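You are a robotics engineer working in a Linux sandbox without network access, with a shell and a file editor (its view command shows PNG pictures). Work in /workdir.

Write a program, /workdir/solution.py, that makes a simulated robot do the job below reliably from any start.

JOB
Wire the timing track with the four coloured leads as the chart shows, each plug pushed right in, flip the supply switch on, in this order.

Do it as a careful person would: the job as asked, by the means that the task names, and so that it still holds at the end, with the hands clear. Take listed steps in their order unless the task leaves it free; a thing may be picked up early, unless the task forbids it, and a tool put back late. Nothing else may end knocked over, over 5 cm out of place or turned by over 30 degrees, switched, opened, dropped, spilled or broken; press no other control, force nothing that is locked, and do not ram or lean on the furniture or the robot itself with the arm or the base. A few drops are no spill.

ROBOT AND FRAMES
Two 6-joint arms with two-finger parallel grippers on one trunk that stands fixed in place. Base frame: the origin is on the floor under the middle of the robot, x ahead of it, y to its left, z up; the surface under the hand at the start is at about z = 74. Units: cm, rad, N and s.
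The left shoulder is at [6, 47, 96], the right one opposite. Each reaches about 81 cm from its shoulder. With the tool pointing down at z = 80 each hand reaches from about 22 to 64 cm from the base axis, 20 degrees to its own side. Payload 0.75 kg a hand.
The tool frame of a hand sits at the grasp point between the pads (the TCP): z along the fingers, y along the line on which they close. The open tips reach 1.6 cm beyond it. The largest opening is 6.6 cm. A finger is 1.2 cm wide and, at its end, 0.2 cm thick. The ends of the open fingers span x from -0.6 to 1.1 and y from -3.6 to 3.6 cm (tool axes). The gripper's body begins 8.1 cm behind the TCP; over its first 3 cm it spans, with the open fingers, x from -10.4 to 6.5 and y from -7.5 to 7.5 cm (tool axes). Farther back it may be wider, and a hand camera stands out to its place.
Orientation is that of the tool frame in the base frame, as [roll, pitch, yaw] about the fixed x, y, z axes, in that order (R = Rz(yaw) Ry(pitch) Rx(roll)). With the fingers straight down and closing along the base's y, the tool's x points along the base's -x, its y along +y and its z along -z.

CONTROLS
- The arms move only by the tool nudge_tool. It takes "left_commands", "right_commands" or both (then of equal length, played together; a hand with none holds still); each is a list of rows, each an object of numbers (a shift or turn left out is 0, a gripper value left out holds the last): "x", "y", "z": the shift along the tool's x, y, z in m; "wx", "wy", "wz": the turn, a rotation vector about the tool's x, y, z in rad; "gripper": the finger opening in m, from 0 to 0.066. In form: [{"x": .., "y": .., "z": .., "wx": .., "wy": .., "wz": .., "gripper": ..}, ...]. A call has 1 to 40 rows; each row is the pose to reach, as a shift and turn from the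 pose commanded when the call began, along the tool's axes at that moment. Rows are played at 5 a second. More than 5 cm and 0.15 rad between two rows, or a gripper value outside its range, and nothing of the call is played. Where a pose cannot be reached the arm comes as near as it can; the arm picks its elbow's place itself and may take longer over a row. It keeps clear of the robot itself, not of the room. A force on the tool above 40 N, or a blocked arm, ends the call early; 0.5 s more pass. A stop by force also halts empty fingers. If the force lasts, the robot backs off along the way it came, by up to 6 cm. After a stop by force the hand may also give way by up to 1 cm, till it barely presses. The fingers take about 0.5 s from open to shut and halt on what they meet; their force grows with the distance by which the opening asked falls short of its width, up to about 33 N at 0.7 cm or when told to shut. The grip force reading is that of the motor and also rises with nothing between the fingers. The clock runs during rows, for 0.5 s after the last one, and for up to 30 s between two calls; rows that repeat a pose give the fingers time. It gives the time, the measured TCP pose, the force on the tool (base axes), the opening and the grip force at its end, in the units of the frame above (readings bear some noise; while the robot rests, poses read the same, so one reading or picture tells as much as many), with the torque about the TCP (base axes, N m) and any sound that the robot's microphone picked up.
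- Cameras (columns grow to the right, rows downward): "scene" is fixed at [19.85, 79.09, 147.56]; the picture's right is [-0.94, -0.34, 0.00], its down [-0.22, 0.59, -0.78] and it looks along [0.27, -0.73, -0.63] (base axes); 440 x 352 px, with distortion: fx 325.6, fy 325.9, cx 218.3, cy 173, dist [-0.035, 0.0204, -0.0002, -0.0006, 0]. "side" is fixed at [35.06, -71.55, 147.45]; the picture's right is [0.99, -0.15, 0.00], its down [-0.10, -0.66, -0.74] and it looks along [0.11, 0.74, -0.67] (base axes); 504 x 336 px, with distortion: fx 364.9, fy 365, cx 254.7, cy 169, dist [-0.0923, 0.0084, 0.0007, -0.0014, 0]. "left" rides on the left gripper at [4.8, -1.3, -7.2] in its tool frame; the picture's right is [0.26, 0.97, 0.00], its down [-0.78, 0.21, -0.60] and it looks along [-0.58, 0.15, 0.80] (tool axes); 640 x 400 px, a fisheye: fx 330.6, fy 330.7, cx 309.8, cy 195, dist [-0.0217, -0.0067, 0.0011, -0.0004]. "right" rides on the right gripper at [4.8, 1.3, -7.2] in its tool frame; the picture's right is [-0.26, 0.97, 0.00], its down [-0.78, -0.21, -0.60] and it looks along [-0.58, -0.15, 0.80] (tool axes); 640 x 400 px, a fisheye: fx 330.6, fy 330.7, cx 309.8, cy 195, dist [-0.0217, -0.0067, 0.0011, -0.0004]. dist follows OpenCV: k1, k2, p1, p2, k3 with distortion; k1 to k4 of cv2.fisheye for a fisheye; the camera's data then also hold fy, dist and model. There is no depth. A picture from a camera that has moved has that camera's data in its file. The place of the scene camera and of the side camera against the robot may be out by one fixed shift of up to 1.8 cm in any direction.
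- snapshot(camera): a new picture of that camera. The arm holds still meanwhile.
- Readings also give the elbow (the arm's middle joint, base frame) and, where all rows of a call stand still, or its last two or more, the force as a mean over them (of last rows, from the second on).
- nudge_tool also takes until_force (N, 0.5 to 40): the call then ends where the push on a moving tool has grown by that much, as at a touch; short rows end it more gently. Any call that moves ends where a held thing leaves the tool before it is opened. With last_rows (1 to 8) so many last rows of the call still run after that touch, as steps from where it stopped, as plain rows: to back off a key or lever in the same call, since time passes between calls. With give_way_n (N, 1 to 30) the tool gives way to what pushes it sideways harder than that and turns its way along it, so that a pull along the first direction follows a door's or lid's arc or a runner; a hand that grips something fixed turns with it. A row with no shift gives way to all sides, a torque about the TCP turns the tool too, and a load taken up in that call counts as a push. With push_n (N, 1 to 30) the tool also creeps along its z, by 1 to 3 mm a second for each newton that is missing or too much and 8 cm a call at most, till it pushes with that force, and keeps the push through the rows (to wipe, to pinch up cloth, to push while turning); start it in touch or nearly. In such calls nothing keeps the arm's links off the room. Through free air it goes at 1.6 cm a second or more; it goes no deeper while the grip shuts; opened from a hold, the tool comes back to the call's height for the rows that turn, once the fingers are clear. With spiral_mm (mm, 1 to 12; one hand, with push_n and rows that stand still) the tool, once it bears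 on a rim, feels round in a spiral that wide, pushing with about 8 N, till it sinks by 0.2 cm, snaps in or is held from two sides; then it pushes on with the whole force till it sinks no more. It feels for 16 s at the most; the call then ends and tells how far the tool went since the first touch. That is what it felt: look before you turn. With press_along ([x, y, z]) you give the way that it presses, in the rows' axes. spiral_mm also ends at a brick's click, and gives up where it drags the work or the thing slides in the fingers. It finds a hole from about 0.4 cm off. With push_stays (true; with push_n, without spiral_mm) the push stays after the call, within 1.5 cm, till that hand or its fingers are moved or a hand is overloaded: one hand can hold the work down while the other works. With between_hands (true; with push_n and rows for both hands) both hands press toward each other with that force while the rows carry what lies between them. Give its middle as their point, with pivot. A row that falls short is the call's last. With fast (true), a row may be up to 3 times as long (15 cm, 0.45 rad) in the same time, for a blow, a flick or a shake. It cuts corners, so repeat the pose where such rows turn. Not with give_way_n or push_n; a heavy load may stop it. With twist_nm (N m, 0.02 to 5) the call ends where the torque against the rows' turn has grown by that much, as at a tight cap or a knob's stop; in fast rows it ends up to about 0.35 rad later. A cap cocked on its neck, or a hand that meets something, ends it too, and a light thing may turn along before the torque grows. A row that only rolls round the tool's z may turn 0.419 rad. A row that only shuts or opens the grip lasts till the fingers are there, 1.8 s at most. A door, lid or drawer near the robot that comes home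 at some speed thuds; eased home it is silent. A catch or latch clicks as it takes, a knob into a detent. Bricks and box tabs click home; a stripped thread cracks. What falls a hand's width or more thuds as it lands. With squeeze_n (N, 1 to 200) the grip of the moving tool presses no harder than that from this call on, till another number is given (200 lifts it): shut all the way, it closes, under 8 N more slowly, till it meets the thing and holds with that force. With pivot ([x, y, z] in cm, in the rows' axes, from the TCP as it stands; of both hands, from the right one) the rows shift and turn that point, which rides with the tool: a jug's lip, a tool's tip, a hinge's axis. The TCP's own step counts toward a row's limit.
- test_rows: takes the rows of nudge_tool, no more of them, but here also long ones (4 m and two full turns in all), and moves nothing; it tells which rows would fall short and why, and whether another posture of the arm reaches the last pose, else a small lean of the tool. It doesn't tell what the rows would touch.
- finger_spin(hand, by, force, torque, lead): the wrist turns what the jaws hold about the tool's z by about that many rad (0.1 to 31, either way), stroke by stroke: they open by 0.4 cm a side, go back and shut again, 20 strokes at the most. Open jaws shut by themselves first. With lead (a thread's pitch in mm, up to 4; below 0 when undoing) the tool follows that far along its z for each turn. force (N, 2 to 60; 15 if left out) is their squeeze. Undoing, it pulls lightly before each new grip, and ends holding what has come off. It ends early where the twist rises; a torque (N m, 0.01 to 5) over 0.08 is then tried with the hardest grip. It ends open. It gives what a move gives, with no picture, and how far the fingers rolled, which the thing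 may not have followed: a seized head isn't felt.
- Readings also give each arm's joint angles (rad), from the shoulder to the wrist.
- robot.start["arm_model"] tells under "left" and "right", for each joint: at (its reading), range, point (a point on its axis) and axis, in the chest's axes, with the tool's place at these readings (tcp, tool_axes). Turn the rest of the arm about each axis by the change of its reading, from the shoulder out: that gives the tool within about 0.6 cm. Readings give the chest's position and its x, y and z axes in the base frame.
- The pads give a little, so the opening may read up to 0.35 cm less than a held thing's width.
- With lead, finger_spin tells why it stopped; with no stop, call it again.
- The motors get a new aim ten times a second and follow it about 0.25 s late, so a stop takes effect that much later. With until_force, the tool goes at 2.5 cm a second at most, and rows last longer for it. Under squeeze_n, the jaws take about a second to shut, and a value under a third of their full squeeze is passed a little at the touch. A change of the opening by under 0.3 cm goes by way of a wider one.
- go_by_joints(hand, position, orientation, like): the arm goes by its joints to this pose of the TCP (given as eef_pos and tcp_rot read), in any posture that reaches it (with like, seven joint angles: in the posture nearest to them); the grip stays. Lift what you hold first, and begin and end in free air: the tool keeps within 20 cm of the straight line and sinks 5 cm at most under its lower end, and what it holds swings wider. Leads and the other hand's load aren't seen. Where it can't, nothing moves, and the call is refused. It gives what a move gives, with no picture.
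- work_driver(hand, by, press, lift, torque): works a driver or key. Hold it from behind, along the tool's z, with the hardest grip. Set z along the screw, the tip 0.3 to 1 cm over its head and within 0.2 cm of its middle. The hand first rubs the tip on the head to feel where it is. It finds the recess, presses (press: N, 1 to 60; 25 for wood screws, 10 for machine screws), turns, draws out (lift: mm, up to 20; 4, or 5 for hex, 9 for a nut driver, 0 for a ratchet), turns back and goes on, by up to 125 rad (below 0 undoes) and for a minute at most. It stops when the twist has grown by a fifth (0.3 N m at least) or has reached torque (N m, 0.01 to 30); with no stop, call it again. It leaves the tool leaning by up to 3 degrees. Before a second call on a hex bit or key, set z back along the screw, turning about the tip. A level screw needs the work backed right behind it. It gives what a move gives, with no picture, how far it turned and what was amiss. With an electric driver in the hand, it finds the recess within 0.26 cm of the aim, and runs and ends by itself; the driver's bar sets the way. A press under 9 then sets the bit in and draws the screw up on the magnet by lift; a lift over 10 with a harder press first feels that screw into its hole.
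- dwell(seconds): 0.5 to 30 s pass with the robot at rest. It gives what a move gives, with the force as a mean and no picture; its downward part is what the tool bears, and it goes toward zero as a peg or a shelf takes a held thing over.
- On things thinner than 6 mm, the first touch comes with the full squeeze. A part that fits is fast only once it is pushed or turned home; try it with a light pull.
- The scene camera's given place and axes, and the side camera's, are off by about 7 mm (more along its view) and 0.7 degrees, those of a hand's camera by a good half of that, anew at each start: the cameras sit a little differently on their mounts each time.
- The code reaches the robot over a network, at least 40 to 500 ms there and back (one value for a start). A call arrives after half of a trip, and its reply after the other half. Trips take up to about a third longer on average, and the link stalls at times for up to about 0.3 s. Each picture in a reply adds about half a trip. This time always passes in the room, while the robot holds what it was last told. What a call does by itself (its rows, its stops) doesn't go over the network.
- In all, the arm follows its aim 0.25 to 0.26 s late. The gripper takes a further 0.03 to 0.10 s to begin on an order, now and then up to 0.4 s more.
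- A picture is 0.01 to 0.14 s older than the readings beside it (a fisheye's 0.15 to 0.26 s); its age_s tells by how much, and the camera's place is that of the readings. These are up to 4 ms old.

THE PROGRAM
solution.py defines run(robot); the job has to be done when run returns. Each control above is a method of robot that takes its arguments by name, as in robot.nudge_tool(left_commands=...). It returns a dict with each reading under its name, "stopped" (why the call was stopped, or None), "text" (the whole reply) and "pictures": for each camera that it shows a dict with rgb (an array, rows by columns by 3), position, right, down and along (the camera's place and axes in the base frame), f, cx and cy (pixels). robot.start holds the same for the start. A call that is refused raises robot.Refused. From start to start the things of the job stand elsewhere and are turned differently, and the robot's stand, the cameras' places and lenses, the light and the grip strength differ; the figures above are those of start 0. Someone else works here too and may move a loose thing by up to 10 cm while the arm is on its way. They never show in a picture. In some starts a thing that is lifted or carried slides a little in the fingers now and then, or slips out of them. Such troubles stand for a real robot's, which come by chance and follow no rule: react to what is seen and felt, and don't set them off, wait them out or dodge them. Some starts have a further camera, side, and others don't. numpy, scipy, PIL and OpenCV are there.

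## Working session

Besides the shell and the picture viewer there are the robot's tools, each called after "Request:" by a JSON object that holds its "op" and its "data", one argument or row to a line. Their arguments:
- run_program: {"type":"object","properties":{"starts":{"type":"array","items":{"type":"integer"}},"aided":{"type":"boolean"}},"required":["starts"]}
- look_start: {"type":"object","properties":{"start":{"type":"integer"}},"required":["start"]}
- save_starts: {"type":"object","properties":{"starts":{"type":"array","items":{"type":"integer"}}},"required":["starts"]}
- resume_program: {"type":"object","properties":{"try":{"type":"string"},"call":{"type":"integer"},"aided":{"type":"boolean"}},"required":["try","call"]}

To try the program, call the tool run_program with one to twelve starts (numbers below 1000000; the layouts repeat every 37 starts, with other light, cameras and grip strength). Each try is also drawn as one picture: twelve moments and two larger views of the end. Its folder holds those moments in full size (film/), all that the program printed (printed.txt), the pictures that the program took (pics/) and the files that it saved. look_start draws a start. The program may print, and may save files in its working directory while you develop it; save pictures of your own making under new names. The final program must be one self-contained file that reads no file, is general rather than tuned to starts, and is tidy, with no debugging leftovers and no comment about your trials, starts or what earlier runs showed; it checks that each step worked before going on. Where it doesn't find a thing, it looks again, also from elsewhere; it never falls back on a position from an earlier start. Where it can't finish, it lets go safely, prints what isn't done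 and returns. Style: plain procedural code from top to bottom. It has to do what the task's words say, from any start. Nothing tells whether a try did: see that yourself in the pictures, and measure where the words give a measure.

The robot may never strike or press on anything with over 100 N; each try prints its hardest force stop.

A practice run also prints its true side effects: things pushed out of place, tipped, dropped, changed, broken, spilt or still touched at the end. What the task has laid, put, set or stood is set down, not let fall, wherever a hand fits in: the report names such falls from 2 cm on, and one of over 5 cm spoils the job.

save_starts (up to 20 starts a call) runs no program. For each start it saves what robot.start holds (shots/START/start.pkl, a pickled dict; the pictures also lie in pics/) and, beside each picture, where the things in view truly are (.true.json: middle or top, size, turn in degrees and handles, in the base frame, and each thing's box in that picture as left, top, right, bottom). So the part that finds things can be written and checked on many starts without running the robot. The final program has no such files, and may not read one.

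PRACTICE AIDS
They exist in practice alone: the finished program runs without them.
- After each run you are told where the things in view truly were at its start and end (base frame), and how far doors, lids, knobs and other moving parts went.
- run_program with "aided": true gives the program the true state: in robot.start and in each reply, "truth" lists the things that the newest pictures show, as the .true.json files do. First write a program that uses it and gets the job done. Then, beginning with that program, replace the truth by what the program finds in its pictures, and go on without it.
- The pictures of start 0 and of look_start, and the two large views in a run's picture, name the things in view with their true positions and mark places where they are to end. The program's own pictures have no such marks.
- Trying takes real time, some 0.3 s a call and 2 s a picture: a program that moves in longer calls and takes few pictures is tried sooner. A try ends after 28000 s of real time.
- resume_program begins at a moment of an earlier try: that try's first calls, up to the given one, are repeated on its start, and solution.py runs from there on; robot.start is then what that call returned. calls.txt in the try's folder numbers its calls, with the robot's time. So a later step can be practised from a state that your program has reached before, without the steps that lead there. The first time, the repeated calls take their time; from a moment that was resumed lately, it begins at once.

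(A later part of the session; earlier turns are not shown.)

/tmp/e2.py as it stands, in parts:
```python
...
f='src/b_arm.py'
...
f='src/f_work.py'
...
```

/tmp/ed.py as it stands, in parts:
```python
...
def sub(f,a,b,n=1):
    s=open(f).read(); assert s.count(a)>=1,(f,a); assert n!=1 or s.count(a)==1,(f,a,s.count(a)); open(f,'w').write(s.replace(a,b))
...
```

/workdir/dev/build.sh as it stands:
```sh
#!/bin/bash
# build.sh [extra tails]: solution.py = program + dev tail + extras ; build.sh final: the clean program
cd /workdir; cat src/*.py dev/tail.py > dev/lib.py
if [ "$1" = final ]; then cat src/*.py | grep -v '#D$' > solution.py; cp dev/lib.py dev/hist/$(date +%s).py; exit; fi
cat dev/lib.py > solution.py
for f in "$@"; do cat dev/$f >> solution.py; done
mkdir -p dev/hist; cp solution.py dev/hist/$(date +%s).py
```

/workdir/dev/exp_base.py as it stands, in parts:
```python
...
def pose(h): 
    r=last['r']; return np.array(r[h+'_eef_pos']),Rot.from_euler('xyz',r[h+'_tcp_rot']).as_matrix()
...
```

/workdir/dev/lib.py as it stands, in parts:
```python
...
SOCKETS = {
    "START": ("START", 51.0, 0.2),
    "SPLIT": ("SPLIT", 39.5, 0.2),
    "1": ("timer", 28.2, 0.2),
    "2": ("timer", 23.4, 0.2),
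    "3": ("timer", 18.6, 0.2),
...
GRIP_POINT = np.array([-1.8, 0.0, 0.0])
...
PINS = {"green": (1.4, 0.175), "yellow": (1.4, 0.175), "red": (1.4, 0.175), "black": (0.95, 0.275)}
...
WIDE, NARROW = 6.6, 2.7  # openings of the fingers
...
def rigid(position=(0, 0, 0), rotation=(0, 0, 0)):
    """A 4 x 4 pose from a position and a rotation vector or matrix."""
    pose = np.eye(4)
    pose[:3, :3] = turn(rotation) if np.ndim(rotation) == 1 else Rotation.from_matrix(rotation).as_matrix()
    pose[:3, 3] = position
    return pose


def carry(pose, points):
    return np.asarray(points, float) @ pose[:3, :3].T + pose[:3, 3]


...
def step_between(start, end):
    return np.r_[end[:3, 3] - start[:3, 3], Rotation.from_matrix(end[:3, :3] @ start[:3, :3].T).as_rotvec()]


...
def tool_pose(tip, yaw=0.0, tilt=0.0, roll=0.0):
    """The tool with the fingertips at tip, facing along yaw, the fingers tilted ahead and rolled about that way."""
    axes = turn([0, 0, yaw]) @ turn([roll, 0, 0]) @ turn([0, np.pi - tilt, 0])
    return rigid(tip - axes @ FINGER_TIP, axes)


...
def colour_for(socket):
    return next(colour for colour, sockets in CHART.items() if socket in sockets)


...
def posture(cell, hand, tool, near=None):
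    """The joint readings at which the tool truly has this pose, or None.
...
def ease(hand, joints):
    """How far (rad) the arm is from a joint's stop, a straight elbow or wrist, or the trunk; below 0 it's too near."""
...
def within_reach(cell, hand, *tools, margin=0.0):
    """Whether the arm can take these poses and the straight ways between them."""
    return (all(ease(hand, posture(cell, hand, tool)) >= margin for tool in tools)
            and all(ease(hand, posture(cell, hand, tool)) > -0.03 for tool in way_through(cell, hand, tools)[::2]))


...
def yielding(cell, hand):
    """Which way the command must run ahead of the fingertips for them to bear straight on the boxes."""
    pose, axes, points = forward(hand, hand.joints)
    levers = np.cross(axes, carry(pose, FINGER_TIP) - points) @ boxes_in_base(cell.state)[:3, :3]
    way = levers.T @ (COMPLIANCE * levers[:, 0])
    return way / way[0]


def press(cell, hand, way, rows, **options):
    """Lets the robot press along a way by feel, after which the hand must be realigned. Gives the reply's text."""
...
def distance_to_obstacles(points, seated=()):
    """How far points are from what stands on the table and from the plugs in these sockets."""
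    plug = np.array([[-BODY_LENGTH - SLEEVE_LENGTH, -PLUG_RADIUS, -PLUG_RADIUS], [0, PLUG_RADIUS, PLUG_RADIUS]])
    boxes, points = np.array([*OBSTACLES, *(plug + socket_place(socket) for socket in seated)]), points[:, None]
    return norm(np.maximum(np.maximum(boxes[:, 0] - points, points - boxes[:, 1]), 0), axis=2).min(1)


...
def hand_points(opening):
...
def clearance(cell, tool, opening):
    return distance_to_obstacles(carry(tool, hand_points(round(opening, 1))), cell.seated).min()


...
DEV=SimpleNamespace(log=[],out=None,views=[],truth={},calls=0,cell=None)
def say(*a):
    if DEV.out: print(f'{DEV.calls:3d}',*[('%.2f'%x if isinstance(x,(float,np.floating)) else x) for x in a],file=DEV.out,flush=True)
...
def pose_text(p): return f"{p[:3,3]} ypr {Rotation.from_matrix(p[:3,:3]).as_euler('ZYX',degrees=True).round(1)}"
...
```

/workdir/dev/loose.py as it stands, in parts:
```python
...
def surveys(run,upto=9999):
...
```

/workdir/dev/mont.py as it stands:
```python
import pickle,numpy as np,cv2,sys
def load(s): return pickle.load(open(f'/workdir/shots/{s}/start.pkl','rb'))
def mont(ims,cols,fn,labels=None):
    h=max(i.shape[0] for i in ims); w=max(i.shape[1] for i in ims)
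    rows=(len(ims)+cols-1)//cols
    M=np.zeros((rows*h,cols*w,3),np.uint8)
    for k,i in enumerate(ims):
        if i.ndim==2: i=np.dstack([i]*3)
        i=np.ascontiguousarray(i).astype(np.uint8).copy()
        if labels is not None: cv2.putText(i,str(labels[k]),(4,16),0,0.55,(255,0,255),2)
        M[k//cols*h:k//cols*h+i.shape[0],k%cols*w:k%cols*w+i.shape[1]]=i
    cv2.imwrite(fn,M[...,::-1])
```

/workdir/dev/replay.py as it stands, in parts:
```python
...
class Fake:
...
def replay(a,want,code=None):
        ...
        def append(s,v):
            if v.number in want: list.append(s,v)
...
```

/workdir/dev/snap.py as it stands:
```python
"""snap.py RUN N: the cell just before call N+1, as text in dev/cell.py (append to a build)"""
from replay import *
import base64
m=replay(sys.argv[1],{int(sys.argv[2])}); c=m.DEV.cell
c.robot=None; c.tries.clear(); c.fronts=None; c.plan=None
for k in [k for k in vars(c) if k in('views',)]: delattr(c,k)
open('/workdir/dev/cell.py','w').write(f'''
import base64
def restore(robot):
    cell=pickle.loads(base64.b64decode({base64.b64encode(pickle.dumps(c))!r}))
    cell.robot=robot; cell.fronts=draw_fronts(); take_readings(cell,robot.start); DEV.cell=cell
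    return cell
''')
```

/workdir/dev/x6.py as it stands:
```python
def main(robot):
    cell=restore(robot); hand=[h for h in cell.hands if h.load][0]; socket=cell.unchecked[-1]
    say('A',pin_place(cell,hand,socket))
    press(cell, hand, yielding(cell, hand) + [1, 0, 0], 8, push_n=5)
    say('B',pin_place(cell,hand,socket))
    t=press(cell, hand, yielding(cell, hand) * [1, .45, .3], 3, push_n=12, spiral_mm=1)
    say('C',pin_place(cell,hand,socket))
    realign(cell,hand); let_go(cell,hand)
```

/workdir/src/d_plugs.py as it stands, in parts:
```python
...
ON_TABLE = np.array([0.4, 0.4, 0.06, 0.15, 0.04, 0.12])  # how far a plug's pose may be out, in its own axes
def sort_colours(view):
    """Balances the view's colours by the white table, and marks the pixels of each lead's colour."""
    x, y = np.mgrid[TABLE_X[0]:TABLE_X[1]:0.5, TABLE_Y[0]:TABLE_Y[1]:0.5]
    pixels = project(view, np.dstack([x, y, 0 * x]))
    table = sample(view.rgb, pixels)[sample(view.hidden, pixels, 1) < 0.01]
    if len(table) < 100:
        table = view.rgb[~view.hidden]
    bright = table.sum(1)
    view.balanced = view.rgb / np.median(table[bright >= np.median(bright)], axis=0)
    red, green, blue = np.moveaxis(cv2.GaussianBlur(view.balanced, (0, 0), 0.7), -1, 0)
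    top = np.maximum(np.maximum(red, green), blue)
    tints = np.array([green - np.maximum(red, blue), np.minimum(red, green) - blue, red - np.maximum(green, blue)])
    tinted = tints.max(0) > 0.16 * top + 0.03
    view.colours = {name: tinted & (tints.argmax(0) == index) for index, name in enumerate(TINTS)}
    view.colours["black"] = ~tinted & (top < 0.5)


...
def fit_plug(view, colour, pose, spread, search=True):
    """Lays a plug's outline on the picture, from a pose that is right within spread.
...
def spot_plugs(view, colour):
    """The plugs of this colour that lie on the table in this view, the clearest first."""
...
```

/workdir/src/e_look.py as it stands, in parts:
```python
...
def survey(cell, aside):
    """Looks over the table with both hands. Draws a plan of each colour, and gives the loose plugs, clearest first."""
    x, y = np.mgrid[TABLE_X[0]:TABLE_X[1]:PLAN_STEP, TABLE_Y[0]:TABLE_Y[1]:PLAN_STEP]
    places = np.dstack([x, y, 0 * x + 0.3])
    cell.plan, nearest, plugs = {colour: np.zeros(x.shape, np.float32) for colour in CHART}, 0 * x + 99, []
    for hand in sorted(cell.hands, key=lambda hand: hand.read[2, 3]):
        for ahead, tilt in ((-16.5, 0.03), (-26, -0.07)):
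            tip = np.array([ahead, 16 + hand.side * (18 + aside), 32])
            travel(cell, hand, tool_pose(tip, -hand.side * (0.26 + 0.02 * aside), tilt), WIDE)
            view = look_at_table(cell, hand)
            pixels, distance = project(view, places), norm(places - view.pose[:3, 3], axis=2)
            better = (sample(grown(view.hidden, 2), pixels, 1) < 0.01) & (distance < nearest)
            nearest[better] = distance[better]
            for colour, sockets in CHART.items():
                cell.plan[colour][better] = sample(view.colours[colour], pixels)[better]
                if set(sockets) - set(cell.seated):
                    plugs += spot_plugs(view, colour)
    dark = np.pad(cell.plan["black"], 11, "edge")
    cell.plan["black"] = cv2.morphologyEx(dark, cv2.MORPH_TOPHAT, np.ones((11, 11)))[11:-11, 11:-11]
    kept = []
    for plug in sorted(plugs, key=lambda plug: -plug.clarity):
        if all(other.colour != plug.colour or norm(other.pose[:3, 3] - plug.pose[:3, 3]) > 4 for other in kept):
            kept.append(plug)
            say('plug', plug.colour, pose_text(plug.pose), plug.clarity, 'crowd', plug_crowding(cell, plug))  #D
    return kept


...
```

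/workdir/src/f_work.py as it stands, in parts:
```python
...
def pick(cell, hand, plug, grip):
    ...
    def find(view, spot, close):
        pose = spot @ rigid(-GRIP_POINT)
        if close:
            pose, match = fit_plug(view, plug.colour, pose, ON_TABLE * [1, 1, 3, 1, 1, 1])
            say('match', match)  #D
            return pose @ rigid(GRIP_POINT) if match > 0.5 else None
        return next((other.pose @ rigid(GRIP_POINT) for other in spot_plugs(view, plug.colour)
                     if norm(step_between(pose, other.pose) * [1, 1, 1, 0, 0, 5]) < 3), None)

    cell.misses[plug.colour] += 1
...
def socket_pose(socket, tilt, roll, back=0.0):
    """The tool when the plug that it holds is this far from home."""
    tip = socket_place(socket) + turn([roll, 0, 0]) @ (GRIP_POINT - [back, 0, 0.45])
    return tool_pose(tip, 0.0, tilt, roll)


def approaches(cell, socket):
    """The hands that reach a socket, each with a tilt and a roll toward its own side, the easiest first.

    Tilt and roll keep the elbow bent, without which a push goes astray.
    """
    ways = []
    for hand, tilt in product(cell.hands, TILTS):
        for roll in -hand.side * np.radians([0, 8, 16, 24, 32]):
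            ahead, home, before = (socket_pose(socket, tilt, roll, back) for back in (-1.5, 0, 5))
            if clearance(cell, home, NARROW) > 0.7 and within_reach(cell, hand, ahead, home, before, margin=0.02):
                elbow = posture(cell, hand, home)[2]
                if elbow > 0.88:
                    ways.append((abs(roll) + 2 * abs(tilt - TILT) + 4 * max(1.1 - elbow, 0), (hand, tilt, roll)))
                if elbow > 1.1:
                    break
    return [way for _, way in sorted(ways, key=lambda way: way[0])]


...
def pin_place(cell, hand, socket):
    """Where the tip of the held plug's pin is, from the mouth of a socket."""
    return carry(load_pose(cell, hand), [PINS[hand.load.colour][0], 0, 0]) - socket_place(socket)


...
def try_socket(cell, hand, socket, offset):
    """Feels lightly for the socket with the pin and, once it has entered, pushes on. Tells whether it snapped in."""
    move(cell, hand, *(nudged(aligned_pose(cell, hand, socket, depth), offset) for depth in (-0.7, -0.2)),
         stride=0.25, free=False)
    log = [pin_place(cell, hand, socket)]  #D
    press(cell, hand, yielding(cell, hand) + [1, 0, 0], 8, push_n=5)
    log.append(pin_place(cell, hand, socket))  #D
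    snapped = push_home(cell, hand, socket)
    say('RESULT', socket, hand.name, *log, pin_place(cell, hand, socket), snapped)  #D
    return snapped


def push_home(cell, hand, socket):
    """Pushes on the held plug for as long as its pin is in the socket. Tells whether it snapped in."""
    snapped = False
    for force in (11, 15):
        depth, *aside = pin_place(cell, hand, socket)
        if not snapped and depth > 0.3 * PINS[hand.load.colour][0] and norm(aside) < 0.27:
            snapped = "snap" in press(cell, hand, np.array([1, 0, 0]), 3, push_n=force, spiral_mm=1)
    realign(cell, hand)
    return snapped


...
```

Request:
{"op": "resume_program", "data": {
  "try": "024_start133",
  "call": 169
}}

```text
start 133: the program ran to its end; ended at 268 s after 5 calls; force stops 0; side effects: none; picture: runs/029_start133/film.png
truly, at the start (base frame, cm): yellow lead middle [22.4, -1.9, 74.3]; yellow plug middle [21.9, 23.3, 74.6], turned 1.0 degrees; yellow plug middle [23.2, -27.1, 74.6], turned 2.0 degrees; black lead middle [26.6, -9.7, 74.2]; black plug middle [32.0, 14.8, 74.6], turned -12.0 degrees; black plug middle [21.2, -34.1, 74.6], turned -12.0 degrees; red lead middle [34.5, 3.7, 74.3]; red plug middle [35.9, 28.9, 74.6], turned -3.0 degrees; red plug middle [33.2, -21.5, 74.6], turned -3.0 degrees; green lead middle [35.1, -8.3, 74.2]; green plug middle [39.8, 16.5, 74.6], turned -11.0 degrees; green plug middle [30.4, -33.1, 74.6], turned -11.0 degrees; supply switch middle [54.1, -18.0, 81.5], turned to -12.0 degrees (shut -12.0, open 12.0); playmat middle [53.5, -48.3, 76.0], its own corners [[46.8, -39.4, 74.5], [45.1, -56.7, 74.5], [57.9, -54.3, 74.5], [58.8, -39.4, 74.5]], 27% lying open; mat tray middle [53.5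, -48.5, 75.7], turned -90.0 degrees
truly, at the end (base frame, cm): yellow lead middle [22.4, -1.9, 74.3]; yellow plug middle [21.9, 23.3, 74.6], turned 1.0 degrees; yellow plug middle [23.2, -27.1, 74.6], turned 2.0 degrees; black lead middle [26.2, -9.6, 74.3]; black plug middle [28.3, 15.1, 74.7], turned 6.0 degrees; black plug middle [21.2, -34.1, 74.6], turned -12.0 degrees; red lead middle [41.3, -14.5, 75.7]; red plug middle [48.6, 5.3, 78.0], turned 81.0 degrees; red plug middle [50.2, -32.5, 78.0], turned 91.0 degrees; green lead middle [37.1, 21.8, 75.7]; green plug middle [50.2, 33.0, 78.0], turned -89.0 degrees; green plug middle [48.7, 10.2, 78.0], turned 91.0 degrees; supply switch middle [54.1, -18.0, 81.5], turned to -12.0 degrees (shut -12.0, open 12.0); wiring chart middle [82.1, -11.4, 87.3], turned -90.0 degrees
truly, parts that move: supply switch turns from -12 (shut) to 12 (open) degrees: -12 at the start, -12 to -12 on the way, -12 at the end
```

```bash
cd /workdir; cut -c1-330 runs/029_start133/trace.txt | head -5; cd dev; python3 snap.py 024_start140 65; ./build.sh cell.py x6.py
```

```text
  0 A [-0.32  0.02 -0.18]
  1   mv r 8 tip [-2.99 23.7   3.52] yaw -7 err [ 0.37  0.1  -0.06] F [-18. -16.   6.] w 1.08 {'push_n': 5}  
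  1 B [ 0.13  0.14 -0.12]
  2   mv r 3 tip [-1.87 23.58  3.54] yaw -4 err [ 1.57 -0.01 -0.03] F [-5. -7. -0.] w 1.08 {'push_n': 12, 'spiral_mm': 1} stopped in row 3 (right hand): it sank and bears again, or is held from two sides; the commanded pose is now t ['the right tool went since the first touch: [1.22, -0.08, 0.01]']
  2 C [ 1.27  0.17 -0.17]
```

Request:
{"op": "resume_program", "data": {
  "try": "024_start140",
  "call": 65
}}

```text
start 140: the program ran to its end; ended at 126 s after 5 calls; force stops 0; side effects: none; picture: runs/030_start140/film.png
truly, at the start (base frame, cm): yellow lead middle [21.2, 7.4, 74.2]; yellow plug middle [20.6, 32.6, 74.6], turned 1.0 degrees; yellow plug middle [21.9, -17.9, 74.6], turned 1.0 degrees; black lead middle [40.3, -4.1, 74.2]; black plug middle [43.9, 20.6, 74.6], turned -7.0 degrees; black plug middle [37.6, -29.0, 74.6], turned -8.0 degrees; red lead middle [45.3, 8.0, 74.2]; red plug middle [43.3, 33.1, 74.6], turned 4.0 degrees; red plug middle [47.0, -17.2, 74.6], turned 4.0 degrees; green lead middle [40.8, -0.5, 74.3]; green plug middle [38.2, 24.2, 74.6], turned 2.0 degrees; green plug middle [43.2, -25.3, 74.6], turned -2.0 degrees; supply switch middle [54.1, -13.0, 81.5], turned to -12.0 degrees (shut -12.0, open 12.0)
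truly, at the end (base frame, cm): yellow lead middle [21.2, 7.4, 74.2]; yellow plug middle [20.6, 32.6, 74.6], turned 1.0 degrees; yellow plug middle [21.9, -17.9, 74.6], turned 1.0 degrees; black lead middle [40.1, -6.1, 75.1]; black plug middle [39.9, 16.3, 74.7], turned -4.0 degrees; black plug middle [48.5, -13.1, 77.9], turned 97.0 degrees; red lead middle [41.0, -9.1, 75.2]; red plug middle [41.6, 15.7, 74.7], turned -7.0 degrees; red plug middle [50.2, -27.5, 78.0], turned 93.0 degrees; green lead middle [41.0, -0.4, 74.4]; green plug middle [38.2, 24.5, 74.7], turned 1.0 degrees; green plug middle [43.2, -25.3, 74.6], turned -2.0 degrees; supply switch middle [54.1, -13.0, 81.5], turned to -12.0 degrees (shut -12.0, open 12.0); playmat middle [53.5, -43.3, 76.0], its own corners [[46.8, -34.4, 74.5], [45.1, -51.7, 74.5], [57.9, -49.3, 74.5], [58.8, -34.4, 74.5]], 27% lying open; mat tray middle [53.5, -43.5, 75.7], turned -90.0 degrees; wiring chart middle [82.5, -3.5, 87.3], turned -89.0 degrees
truly, parts that move: supply switch turns from -12 (shut) to 12 (open) degrees: -12 at the start, -12 to -12 on the way, -12 at the end
```

```bash
cd /workdir; cut -c1-330 runs/030_start140/trace.txt | head -5
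```

```text
  0 A [-0.34 -0.02 -0.04]
  1   mv r 8 tip [-2.27 -0.05  3.43] yaw 1 err [ 0.55  0.02 -0.01] F [-14. -10.   4.] w 1.05 {'push_n': 5}  
  1 B [ 0.33  0.02 -0.04]
  2   mv r 3 tip [-1.72 -0.07  3.53] yaw 2 err [1.15 0.01 0.1 ] F [0. 1. 3.] w 1.05 {'push_n': 12, 'spiral_mm': 1} stopped in row 3 (right hand): it sank and bears again, or is held from two sides; the commanded pose is now t ['the right tool went since the first touch: [0.58, -0.03, 0.07]', 'heard: snap']
  2 C [0.89 0.05 0.  ]
```

```bash
cd /workdir; grep -h RESULT runs/02[0-4]*/trace.txt runs/019*/trace.txt | sed -E 's/ +/ /g; s/\[ /[/g; s/ \]/]/g' | python3 -c "
import sys,re
R=[]
for l in sys.stdin:
    v=re.findall(r'\[([^\]]*)\]',l)
    if len(v)<3: continue
    b=list(map(float,v[1].split()))
    R.append(('DC' in l,b,l.strip().split()[-1]))
for dc in (0,1):
    print(sorted([(b[0],round((b[1]**2+b[2]**2)**.5,2),r[0]) for d,b,r in R if d==dc])[:22])
"
```

```text
[(0.2, 0.34, 'F'), (0.35, 0.07, 'F'), (0.45, 0.01, 'T'), (0.47, 0.09, 'T'), (0.48, 0.05, 'T'), (0.48, 0.05, 'T'), (0.48, 0.08, 'T'), (0.5, 0.08, 'T'), (0.51, 0.01, 'T'), (0.52, 0.07, 'T'), (0.55, 0.04, 'T'), (0.55, 0.08, 'T'), (0.56, 0.08, 'T'), (0.56, 0.08, 'T'), (0.56, 0.11, 'T'), (0.56, 0.13, 'T'), (0.56, 0.15, 'T'), (0.57, 0.05, 'T'), (0.58, 0.03, 'T'), (0.58, 0.09, 'T'), (0.59, 0.05, 'T'), (0.61, 0.09, 'T')]
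[(0.25, 0.03, 'F'), (0.26, 0.03, 'F'), (0.27, 0.09, 'F'), (0.3, 0.07, 'T'), (0.3, 0.14, 'T'), (0.33, 0.37, 'F'), (0.36, 0.13, 'F'), (0.38, 0.05, 'T'), (0.38, 0.15, 'T'), (0.43, 0.08, 'T'), (0.43, 0.11, 'T'), (0.46, 0.06, 'T'), (0.47, 0.01, 'T'), (0.47, 0.06, 'T'), (0.48, 0.04, 'T'), (0.48, 0.06, 'T'), (0.48, 0.11, 'T'), (0.5, 0.06, 'T'), (0.51, 0.1, 'T'), (0.51, 0.13, 'T'), (0.51, 0.16, 'T'), (0.52, 0.06, 'T')]
```

```bash
cd /workdir; for f in runs/019*/trace.txt runs/02[0-4]*/trace.txt; do grep -E "STEP|SETBACK" $f | sed -E 's/ +/ /g; s/\[ /[/g; s/ \]/]/g' | awk -v f=$(echo $f | cut -d/ -f2) '/pull_clear/{if(p)print f,p,"ok"; p=$0; next} /SETBACK/{if(p)print f,p,"FAIL",$3,$4,$5,$6; p=""; next} {if(p)print f,p,"ok"; p=""}'; done | sed -E 's/STEP|pull_clear|ypr//g' | cut -c1-200
```

```text
020_start100  54  START  left [0.01 47.06 0.2]  [79.1 0. 0.] [0.6 0. -0.75 2.7 0.48] [-11.99 49.06 0.2]  [79.1 0. 0.] ok
020_start100 108  2  left [-9.98 18.08 0.2]  [91.5 0. 0.] [0.1 0. 0. 2. 0.08] [-25.98 10.08 0.2]  [91.5 0. 0.] FAIL the left hand was
020_start100 218  DC IN  left [-16.21 26.49 0.2]  [69.6 0. 0.] [0.1 0. 0. 2. 0.08] [-20.21 10.49 0.2]  [69.6 0. 0.] ok
020_start79 258  SPLIT  left [-27.59 24.29 0.2]  [89.1 0. 0.] [0.1 0. 0. 2. 0.08] [-25.59 20.29 0.2]  [89.1 0. 0.] FAIL the fingers don't come
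020_start79 285  SPLIT  left [-27.57 26.29 0.2]  [75. 0. 0.] [0.1 0. 0. 2. 0.08] [-25.57 40.29 0.2]  [75. 0. 0.] FAIL the fingers don't come
020_start79 341  SPLIT  left [-27.54 26.37 0.2]  [78. 0. 0.] [0.1 0. 0. 2. 0.08] [-25.54 22.37 0.2]  [78. 0. 0.] FAIL the fingers don't come
020_start79 395  3  right [-28.19 -11.71 0.2]  [-93.4 0. 0.] [0.1 0. 0. 2. 0.08] [-26.19 -1.71 0.2]  [-93.4 0. 0.] FAIL the fingers don't come
020_start79 422  3  right [-28.17 -11.53 0.2]  [-90.4 0. 0.] [0.1 0. 0. 2. 0.08] [-26.17 0.47 0.2]  [-90.4 0. 0.] FAIL the fingers don't come
020_start79 476  SPLIT  left [-27.56 26.32 0.2]  [80.6 0. 0.] [0.1 0. 0. 2. 0.08] [-25.56 22.32 0.2]  [80.6 0. 0.] FAIL the fingers don't come
020_start79 503  3  right [-28.17 -11.71 0.2]  [-90.7 0. 0.] [0.1 0. 0. 2. 0.08] [-26.17 0.29 0.2]  [-90.7 0. 0.] FAIL the fingers don't come
023_start110 177  DC IN  right [-16.18 16.7 0.2]  [58. 0. 0.] [0.1 0. 0. 2. 0.08] [-18.18 2.7 0.2]  [58. 0. 0.] ok
023_start110 325  DC IN  left [-15.03 13.41 0.2]  [22.2 0. 0.] [0.1 0. 0. 2. 0.08] [-17.03 9.41 0.2]  [22.2 0. 0.] ok
023_start110 403  SPLIT  left [-29.09 28.81 0.2]  [95.1 0. 0.] [0.1 0.45 0. 1.4 0.08] [-17.09 46.81 0.2]  [95.1 0. 0.] ok
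023_start79 109  2  left [-15.11 22.02 0.2]  [83.6 0. 0.] [0.1 0. 0. 2. 0.08] [-19.11 18.02 0.2]  [83.6 0. 0.] ok
024_start130  81  2  left [-4.42 22.72 0.2]  [64.9 0. 0.] [0.1 0.25 3.14 1.6 0.08] [-8.42 18.72 0.2]  [64.9 0. 0.] ok
024_start130 131  1  left [-12.56 15.45 0.2]  [-73.1 0. 0.] [0.1 0. 0. 2. 0.08] [-12.56 25.45 0.2]  [-73.1 0. 0.] ok
024_start130 181  1  left [-11.52 19.98 0.2]  [-83. 0. 0.] [0.1 0. 0. 2. 0.08] [-11.52 29.98 0.2]  [-83. 0. 0.] ok
024_start130 256  DC IN  left [-19.49 35. 0.2]  [115.4 0. 0.] [0.1 0. 0. 2. 0.08] [-21.49 29. 0.2]  [115.4 0. 0.] ok
024_start130 336  3  left [-18.49 19.19 0.2]  [-117.2 0. 0.] [0.1 0. 0. 2. 0.08] [-22.49 37.19 0.2]  [-117.2 0. 0.] ok
024_start132 113  1  left [-9.67 23.48 0.2]  [-95.9 0. 0.] [0.1 0. 0. 2. 0.08] [-13.67 39.48 0.2]  [-95.9 0. 0.] ok
024_start133  78  2  right [-15.39 6.84 0.2]  [100.2 0. 0.] [0.1 0. 0. 2. 0.08] [-7.39 -11.16 0.2]  [100.2 0. 0.] ok
024_start133  98  1  left [-11.18 18.02 0.2]  [-113. 0. 0.] [0.1 0. 0. 2. 0.08] [-11.18 28.02 0.2]  [-113. 0. 0.] ok
024_start133 317  DC OUT  right [-25.02 2.7 0.2]  [-112.3 0. 0.] [0.1 0.25 3.14 1.6 0.08] [-11.02 16.7 0.2]  [-112.3 0. 0.] ok
024_start133 337  SPLIT  left [-28.2 36.02 0.2]  [89.2 0. 0.] [0.1 0.25 0. 1.6 0.08] [-10.2 42.02 0.2]  [89.2 0. 0.] ok
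024_start133 357  DC OUT  left [-22.37 9.06 0.2]  [-88. 0. 0.] [0.1 0. 0. 2. 0.08] [-20.37 25.06 0.2]  [-88. 0. 0.] ok
024_start133 435  SPLIT  left [-12.01 46.63 0.2]  [61.3 0. 0.] [0.1 0. 0. 2. 0.08] [-14.01 38.63 0.2]  [61.3 0. 0.] ok
024_start134  91  1  right [-8.08 3.6 0.2]  [-99.8 0. 0.] [0.1 0. 0. 2. 0.08] [-22.08 9.6 0.2]  [-99.8 0. 0.] ok
024_start134 171  1  right [-11.85 15.61 0.2]  [-67.9 0. 0.] [0.3 0. 3.14 2. 0.24] [-23.85 29.61 0.2]  [-67.9 0. 0.] ok
024_start134 191  1  left [-19.17 46.06 0.2]  [-93.8 0. 0.] [0.1 0. 0. 2. 0.08] [-7.17 52.06 0.2]  [-93.8 0. 0.] ok
024_start134 242  3  left [-20.44 19.87 0.2]  [-94.7 0. 0.] [0.1 0. 0. 2. 0.08] [-20.44 35.87 0.2]  [-94.7 0. 0.] ok
024_start134 323  DC IN  left [-16.12 34.75 0.2]  [108.7 0. 0.] [0.1 0. 0. 2. 0.08] [-14.12 24.75 0.2]  [108.7 0. 0.] ok
024_start134 343  DC IN  right [-21.74 16.38 0.2]  [62.7 0. 0.] [0.1 0. 0. 2. 0.08] [-21.74 -1.62 0.2]  [62.7 0. 0.] ok
024_start135  22  START  left [-0.89 38.72 0.2]  [78.9 0. 0.] [0.1 -0.45 0. 1.4 0.08] [-8.89 48.72 0.2]  [78.9 0. 0.] ok
024_start135 107  1  left [-9.46 31.35 0.2]  [-70.4 0. 0.] [0.1 0. 0. 2. 0.08] [-19.46 51.35 0.2]  [-70.4 0. 0.] ok
024_start135 131  1  left [-19.58 37.35 0.2]  [-63.9 0. 0.] [0.1 0. 0. 2. 0.08] [-11.58 51.35 0.2]  [-63.9 0. 0.] ok
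024_start135 240  DC IN  left [-16.59 26.73 0.2]  [87.3 0. 0.] [0.1 0. 0. 2. 0.08] [-20.59 12.73 0.2]  [87.3 0. 0.] ok
024_start135 288  3  left [-19.83 4.31 0.2]  [-95.2 0. 0.] [0.3 0. 0. 2. 0.24] [-25.83 24.31 0.2]  [-95.2 0. 0.] ok
024_start140  98  2  right [-11.46 6.38 0.2]  [94.6 0. 0.] [0.1 0. 0. 2. 0.08] [-21.46 -9.62 0.2]  [94.6 0. 0.] ok
024_start140 117  2  right [-21.14 0.94 0.2]  [51.6 0. 0.] [0.1 0. 0. 2. 0.08] [-21.14 -15.06 0.2]  [51.6 0. 0.] ok
024_start140 244  1  left [-14.71 19.95 0.2]  [-97.3 0. 0.] [0.1 0. 0. 2. 0.08] [-14.71 29.95 0.2]  [-97.3 0. 0.] ok
024_start140 264  1  left [-17.62 21.45 0.2]  [-79.3 0. 0.] [0.1 0. 0. 2. 0.08] [-17.62 29.45 0.2]  [-79.3 0. 0.] ok
024_start140 313  SPLIT  left [-28.42 35.04 0.2]  [91.7 0. 0.] [0.1 0.45 0. 1.4 0.08] [-14.42 21.04 0.2]  [91.7 0. 0.] FAIL the left hand was
024_start140 337  SPLIT  left [-29.19 38.06 0.2]  [100.6 0. 0.] [0.1 0.45 0. 1.4 0.08] [-17.19 20.06 0.2]  [100.6 0. 0.] FAIL the left fingers don't
024_start140 357  SPLIT  left [-29.16 32.06 0.2]  [90. 0. 0.] [0.1 -0.45 3.14 1.4 0.08] [-13.16 16.06 0.2]  [90. 0. 0.] FAIL the left fingers don't
```

```bash
cd /workdir; dev/tr 024_start130 226 258 'plug|STEP|lost|sight|SETB'; python3 dev/replay.py 024_start130 235,247; cat dev/loose.py
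```

```text
232 plug black [-22.19 41.44 0.59] ypr [112.3 -0. -7.9] 1.20 crowd 0.00
232 plug yellow [-28.83 36.21 0.59] ypr [93.4 -0. 2.] 1.19 crowd 0.00
232 plug yellow [-25.69 -16.74 0.59] ypr [-87. 0. -0.6] 1.18 crowd 0.00
232 STEP DC IN plug_in left [0.35 0. 0. 2.7 0.] DC IN -0.2792526803190927
235 lost True
235 SETBACK the lead doesn't lie as it did
244 plug black [-22.19 41.39 0.59] ypr [112.8 0. -9.4] 1.20 crowd 0.00
244 plug yellow [-25.84 -16.68 0.59] ypr [-87.6 0. -1.3] 1.20 crowd 0.00
244 plug yellow [-28.84 36.22 0.6] ypr [93.4 -0.2 -5.1] 1.19 crowd 0.00
244 plug black [-20.78 37.31 0.59] ypr [-76.9 0. -0.1] 1.01 crowd 0.00
244 STEP DC IN plug_in left [0.35 0. 0. 2.7 0.] DC IN -0.2792526803190927
247 lost True
247 SETBACK the lead doesn't lie as it did
256 plug black [-22.18 41.35 0.59] ypr [112.6 0. -9.6] 1.20 crowd 0.00
256 plug yellow [-28.58 36.49 0.59] ypr [92.4 0.1 -2.1] 1.19 crowd 0.01
256 plug yellow [-25.72 -16.7 0.59] ypr [-87. -0.1 3.3] 1.18 crowd 0.00
256 plug black [-20.76 37.51 0.59] ypr [-76.7 0. -0.3] 1.02 crowd 0.01
256 STEP DC IN pull_clear left [-19.49 35. 0.2] ypr [115.4 0. 0.] [0.1 0. 0. 2. 0.08] [-21.49 29. 0.2] ypr [115.4 0. 0.]
"""loose.py RUN: plays a log under the current code, whatever its calls were; gives the cell at survey ends"""
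import sys,pickle,time,re; sys.path.insert(0,'/workdir/dev')
import lib; from lib import *
def surveys(run,upto=9999):
    L=pickle.load(open(f'/workdir/runs/{run}/log.pkl','rb')); st=L[0][2]
    tr=open(f'/workdir/runs/{run}/trace.txt').read().split('\n')
    ends=sorted({int(l.split()[0]) for l in tr if 'crowd' in l or 'STEP' in l})
    got={int(l.split()[0]):re.search('RESULT (.*) (left|right)',l)[1] for l in tr if 'RESULT' in l and l.endswith('True')}
    cell=set_up(SimpleNamespace(start=st)); find_timer(cell,st['pictures'].values())
    for h in cell.hands: calibrate_mount(h,make_view(st['pictures'][h.name],None))
    snaps=[]
    for i,l in enumerate(L[:upto+1]):
        if i in got: cell.seated[got[i]]=[c for c in CHART if got[i] in CHART[c]][0]
        if l[0] in('nudge_tool','go_by_joints'): take_readings(cell,l[2]); last=l[2]
        if l[0]=='snapshot' and l[1]['camera'] in('left','right'):
            snaps.append((l[1]['camera'],last,l[2]))
            if len(snaps)<=4: cell.robot.snapshot=lambda camera:l[2]; look_at_boxes(cell,cell.hands[l[1]['camera']=='right'])
        if i in ends:
            Q=snaps[-4:]
            def tv(cell,hand,*a):
                q=[q for q in Q if q[0]==hand.name][0]; Q[:]=[x for x in Q if x is not q]; take_readings(cell,q[1]); cell.robot.snapshot=lambda camera:q[2]
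            lib.travel=tv; DEV.calls=i
            yield i,cell,(lambda:survey(cell,0))
if __name__=='__main__':
    order=None
    for i,cell,sv in surveys(sys.argv[1]):
        DEV.out=None; t=time.time(); plugs=sv(); order=order or order_of_work(plugs); t1=time.time(); DEV.out=sys.stdout
        print(i,*[f'{p.colour[0]}{p.pose[:2,3].round(0)}{plug_crowding(cell,p):.2f}' for p in plugs]); choose_step(cell,plugs,order); print('   t %.1f %.1f'%(t1-t,time.time()-t1))
    print(order)
```

View /workdir/view/a.png

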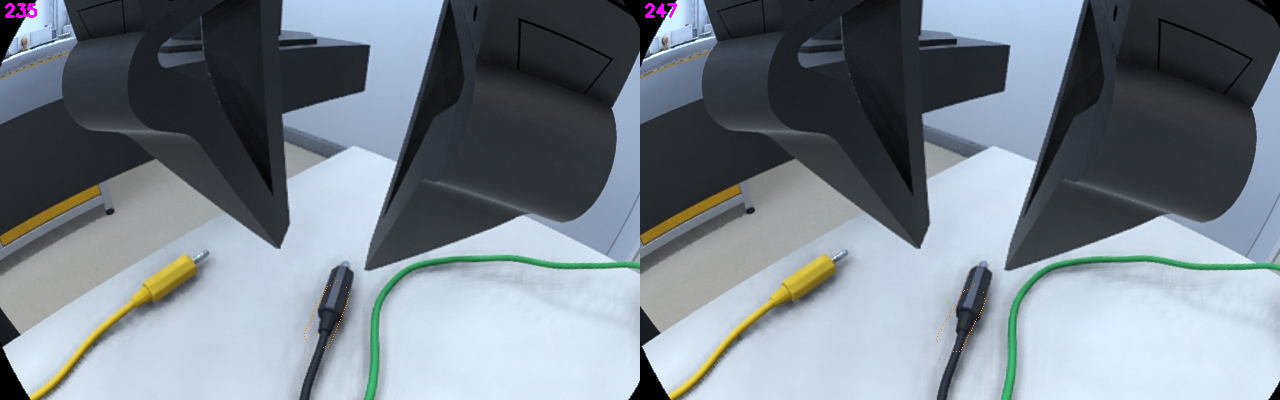

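```bash
cd /workdir/dev; cat > t12.py <<'E'
from replay import *
run,n=sys.argv[1],int(sys.argv[2]); x,y,w,h=map(int,sys.argv[3].split(','))
m=replay(run,{n}); v=m.DEV.views[-1]
a=v.rgb[y:y+h,x:x+w].astype(np.uint8); b=a.copy(); b[v.colours['black'][y:y+h,x:x+w]]=[255,0,255]
g=(np.clip(v.balanced.max(2)[y:y+h,x:x+w]*10,0,10).astype(np.uint8)*25); c=cv2.applyColorMap(g,cv2.COLORMAP_JET)[...,::-1]
cv2.imwrite('/workdir/view/a.png',cv2.resize(np.hstack([a,b,c]),None,fx=3,fy=3,interpolation=cv2.INTER_NEAREST)[...,::-1])
print([(m.pose_text(v.pose@f[1]),f[2]) for f in v.fits])
E
python3 t12.py 024_start130 235 280,240,120,150
```

```text
[('[-20.51  37.04   0.6 ] ypr [-72.3  -0.3   1.8]', np.float64(0.37037037037037035))]
```

View /workdir/view/a.png

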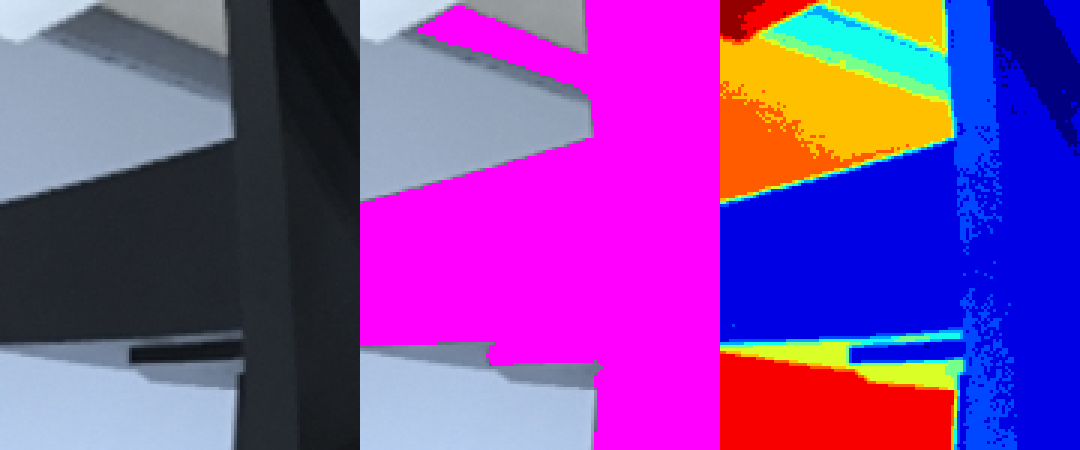

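```bash
cd /workdir/dev; python3 t12.py 024_start130 235 245,10,120,150
```

```text
[('[-20.51  37.04   0.6 ] ypr [-72.3  -0.3   1.8]', np.float64(0.37037037037037035))]
```

View /workdir/view/a.png

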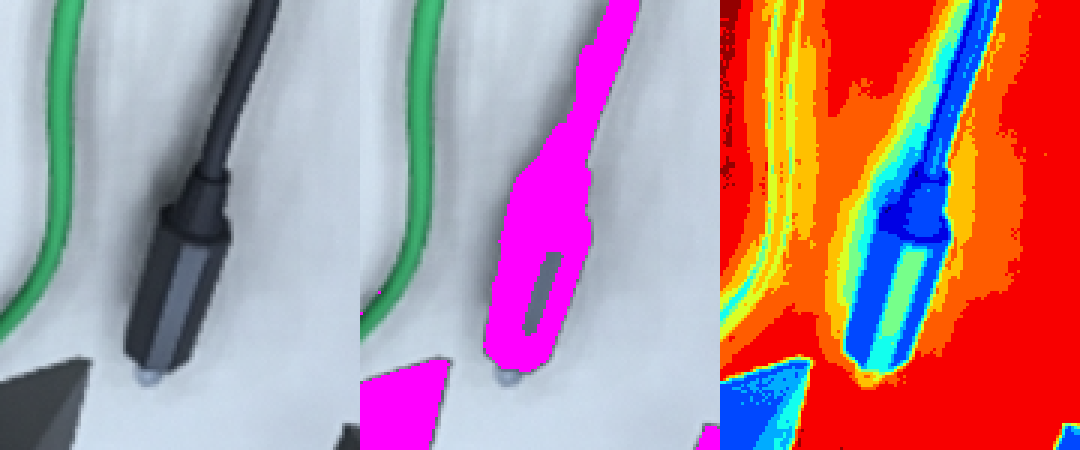

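```bash
cd /workdir/src; cat ../dev/ed.py; python3 - <<'E'
import sys; sys.path.insert(0,'/workdir/dev')
from ed import *
sub('d_plugs.py','''    view.colours["black"] = ~tinted & (top < 0.5)
''','''    patches = ndimage.label(top > 0.5)[0]
    glint = (np.bincount(patches.ravel())[patches] < 600) & (top < 0.75)
    view.colours["black"] = ~tinted & ((top <= 0.5) | glint)
''')
sub('f_work.py','''        if close:
            pose, match = fit_plug(view, plug.colour, pose, ON_TABLE * [1, 1, 3, 1, 1, 1])
            say('match', match)  #D
            return pose @ rigid(GRIP_POINT) if match > 0.5 else None
        return next((other.pose @ rigid(GRIP_POINT) for other in spot_plugs(view, plug.colour)
                     if norm(step_between(pose, other.pose) * [1, 1, 1, 0, 0, 5]) < 3), None)
''','''        for other in [] if close else spot_plugs(view, plug.colour):
            if norm(step_between(pose, other.pose) * [1, 1, 1, 0, 0, 5]) < 3:
                return other.pose @ rigid(GRIP_POINT)
        pose, match = fit_plug(view, plug.colour, pose, ON_TABLE * [1, 1, 3, 1, 1, 1])
        say('match', match)  #D
        return pose @ rigid(GRIP_POINT) if match > (0.5 if close else 0.7) else None
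''')
sub('f_work.py','''    for force in (11, 15):
        depth, *aside = pin_place(cell, hand, socket)
        if not snapped and depth > 0.3 * PINS[hand.load.colour][0] and norm(aside) < 0.27:
            snapped = "snap" in press(cell, hand, np.array([1, 0, 0]), 3, push_n=force, spiral_mm=1)
''','''    for force in (12, 16):
        depth, *aside = pin_place(cell, hand, socket)
        if not snapped and depth > 0.2 * PINS[hand.load.colour][0] and norm(aside) < 0.2 + 0.1 * depth:
            snapped = "snap" in press(cell, hand, yielding(cell, hand) * [1, 0.45, 0.3], 3, push_n=force, spiral_mm=1)
''')
sub('f_work.py','yielding(cell, hand) + [1, 0, 0], 8','yielding(cell, hand) * [1, 0.5, 0.5], 8')
sub('f_work.py','''            if clearance(cell, home, NARROW) > 0.7 and within_reach(cell, hand, ahead, home, before, margin=0.02):
''','''            room = distance_to_obstacles(carry(home, hand_points(NARROW)), set(cell.seated) - {socket}).min()
            if room > 0.7 and within_reach(cell, hand, ahead, home, before, margin=0.02):
''')
sub('e_look.py','''0 * x + 99, []''','''0 * x + 56, []''')
sub('e_look.py','''(-26, -0.07)''','''(-26, -0.16)''')
E
cd ../dev; ./build.sh; cat > t13.py <<'E'
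from loose import *
for run in ('024_start135','024_start133'):
  for i,cell,sv in surveys(run): pass
  cell.seated={s:colour_for(s) for s in SOCKETS}
  for s in SOCKETS: print(s,[(h.name[0],t,round(r,2),round(posture(cell,h,socket_pose(s,t,r))[2],2)) for h,t,r in approaches(cell,s)][:4])
for o in ((55,-13),(55,-8),(50,-23),(50,-13)):
  cell.state[:2]=o
  print(o,[[round(ease(h,posture(cell,h,tool_pose(np.array([-26,16+h.side*(18+a),32]),-h.side*(.26+.02*a),-.16))),2) for a in (0,6,12)] for h in cell.hands])
E
python3 t13.py | sed 's/np.float64//g'
```

```text
import re
def sub(f,a,b,n=1):
    s=open(f).read(); assert s.count(a)>=1,(f,a); assert n!=1 or s.count(a)==1,(f,a,s.count(a)); open(f,'w').write(s.replace(a,b))
def fn(f,name,new):
    s=open(f).read(); m=re.search(r'^def '+name+r'\(.*?(?=^\S|\Z)',s[s.index('def '+name+'('):].replace('\ndef','\n\x01ef'),re.S|re.M)
    i=s.index('def '+name+'('); m=re.search(r'\n\n\n|\Z',s[i:]); j=i+m.start()
    open(f,'w').write(s[:i]+new.strip('\n')+s[j:] if new else s[:i]+s[j+3:])
START [('l', 0.35, (-0.0), (1.73)), ('l', 0.45, (-0.0), (1.82)), ('l', 0.57, (-0.0), (1.92)), ('l', 0.25, (-0.28), (1.67))]
SPLIT [('l', 0.35, (-0.0), (1.55)), ('l', 0.25, (-0.0), (1.44)), ('l', 0.45, (-0.0), (1.64)), ('l', 0.57, (-0.0), (1.74))]
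1 [('l', 0.35, (-0.0), (1.28)), ('l', 0.25, (-0.0), (1.17)), ('l', 0.45, (-0.0), (1.38)), ('l', 0.57, (-0.0), (1.48))]
2 [('l', 0.35, (-0.0), (1.07)), ('l', 0.35, (-0.14), (1.2)), ('l', 0.45, (-0.0), (1.18)), ('l', 0.25, (-0.14), (1.08))]
3 [('l', 0.35, (-0.28), (1.1)), ('l', 0.45, (-0.14), (1.07)), ('l', 0.45, (-0.28), (1.2)), ('l', 0.57, (-0.14), (1.18))]
DC IN [('r', 0.35, (0.56), (1.06)), ('r', 0.45, (0.56), (1.15)), ('l', 0.57, (-0.42), (1.18)), ('r', 0.57, (0.42), (1.11))]
DC OUT [('r', 0.35, (0.0), (1.22)), ('r', 0.25, (0.0), (1.1)), ('r', 0.45, (0.0), (1.32)), ('r', 0.57, (0.0), (1.42))]
FINISH [('r', 0.35, (0.0), (1.6)), ('r', 0.25, (0.0), (1.51)), ('r', 0.45, (0.0), (1.7)), ('r', 0.57, (0.0), (1.79))]
START [('l', 0.35, (-0.0), (1.91)), ('l', 0.45, (-0.0), (1.99)), ('l', 0.57, (-0.0), (2.08)), ('l', 0.25, (-0.28), (1.89))]
SPLIT [('l', 0.35, (-0.0), (1.67)), ('l', 0.25, (-0.0), (1.58)), ('l', 0.45, (-0.0), (1.75)), ('l', 0.57, (-0.0), (1.83))]
1 [('l', 0.35, (-0.0), (1.33)), ('l', 0.25, (-0.0), (1.24)), ('l', 0.45, (-0.0), (1.42)), ('l', 0.57, (-0.0), (1.5))]
2 [('l', 0.35, (-0.0), (1.09)), ('l', 0.35, (-0.14), (1.24)), ('l', 0.45, (-0.0), (1.19)), ('l', 0.25, (-0.14), (1.15))]
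3 [('l', 0.35, (-0.28), (1.14)), ('l', 0.45, (-0.14), (1.07)), ('l', 0.45, (-0.28), (1.22)), ('r', 0.45, (0.28), (1.13))]
DC IN [('r', 0.35, (0.14), (1.16)), ('r', 0.45, (0.0), (1.1)), ('r', 0.35, (0.0), (1.0)), ('r', 0.57, (0.0), (1.2))]
DC OUT [('r', 0.35, (0.0), (1.62)), ('r', 0.25, (0.0), (1.53)), ('r', 0.45, (0.0), (1.7)), ('r', 0.57, (0.0), (1.78))]
FINISH [('r', 0.35, (0.0), (1.91)), ('r', 0.25, (0.0), (1.82)), ('r', 0.45, (0.0), (1.99)), ('r', 0.57, (0.0), (2.08))]
(55, -13) [[(0.35), (0.36), (0.36)], [(0.32), (0.35), (0.37)]]
(55, -8) [[(0.36), (0.36), (0.36)], [(0.24), (0.31), (0.35)]]
(50, -23) [[(0.31), (0.35), (0.37)], [(0.4), (0.38), (0.36)]]
(50, -13) [[(0.38), (0.37), (0.36)], [(0.37), (0.38), (0.38)]]
```

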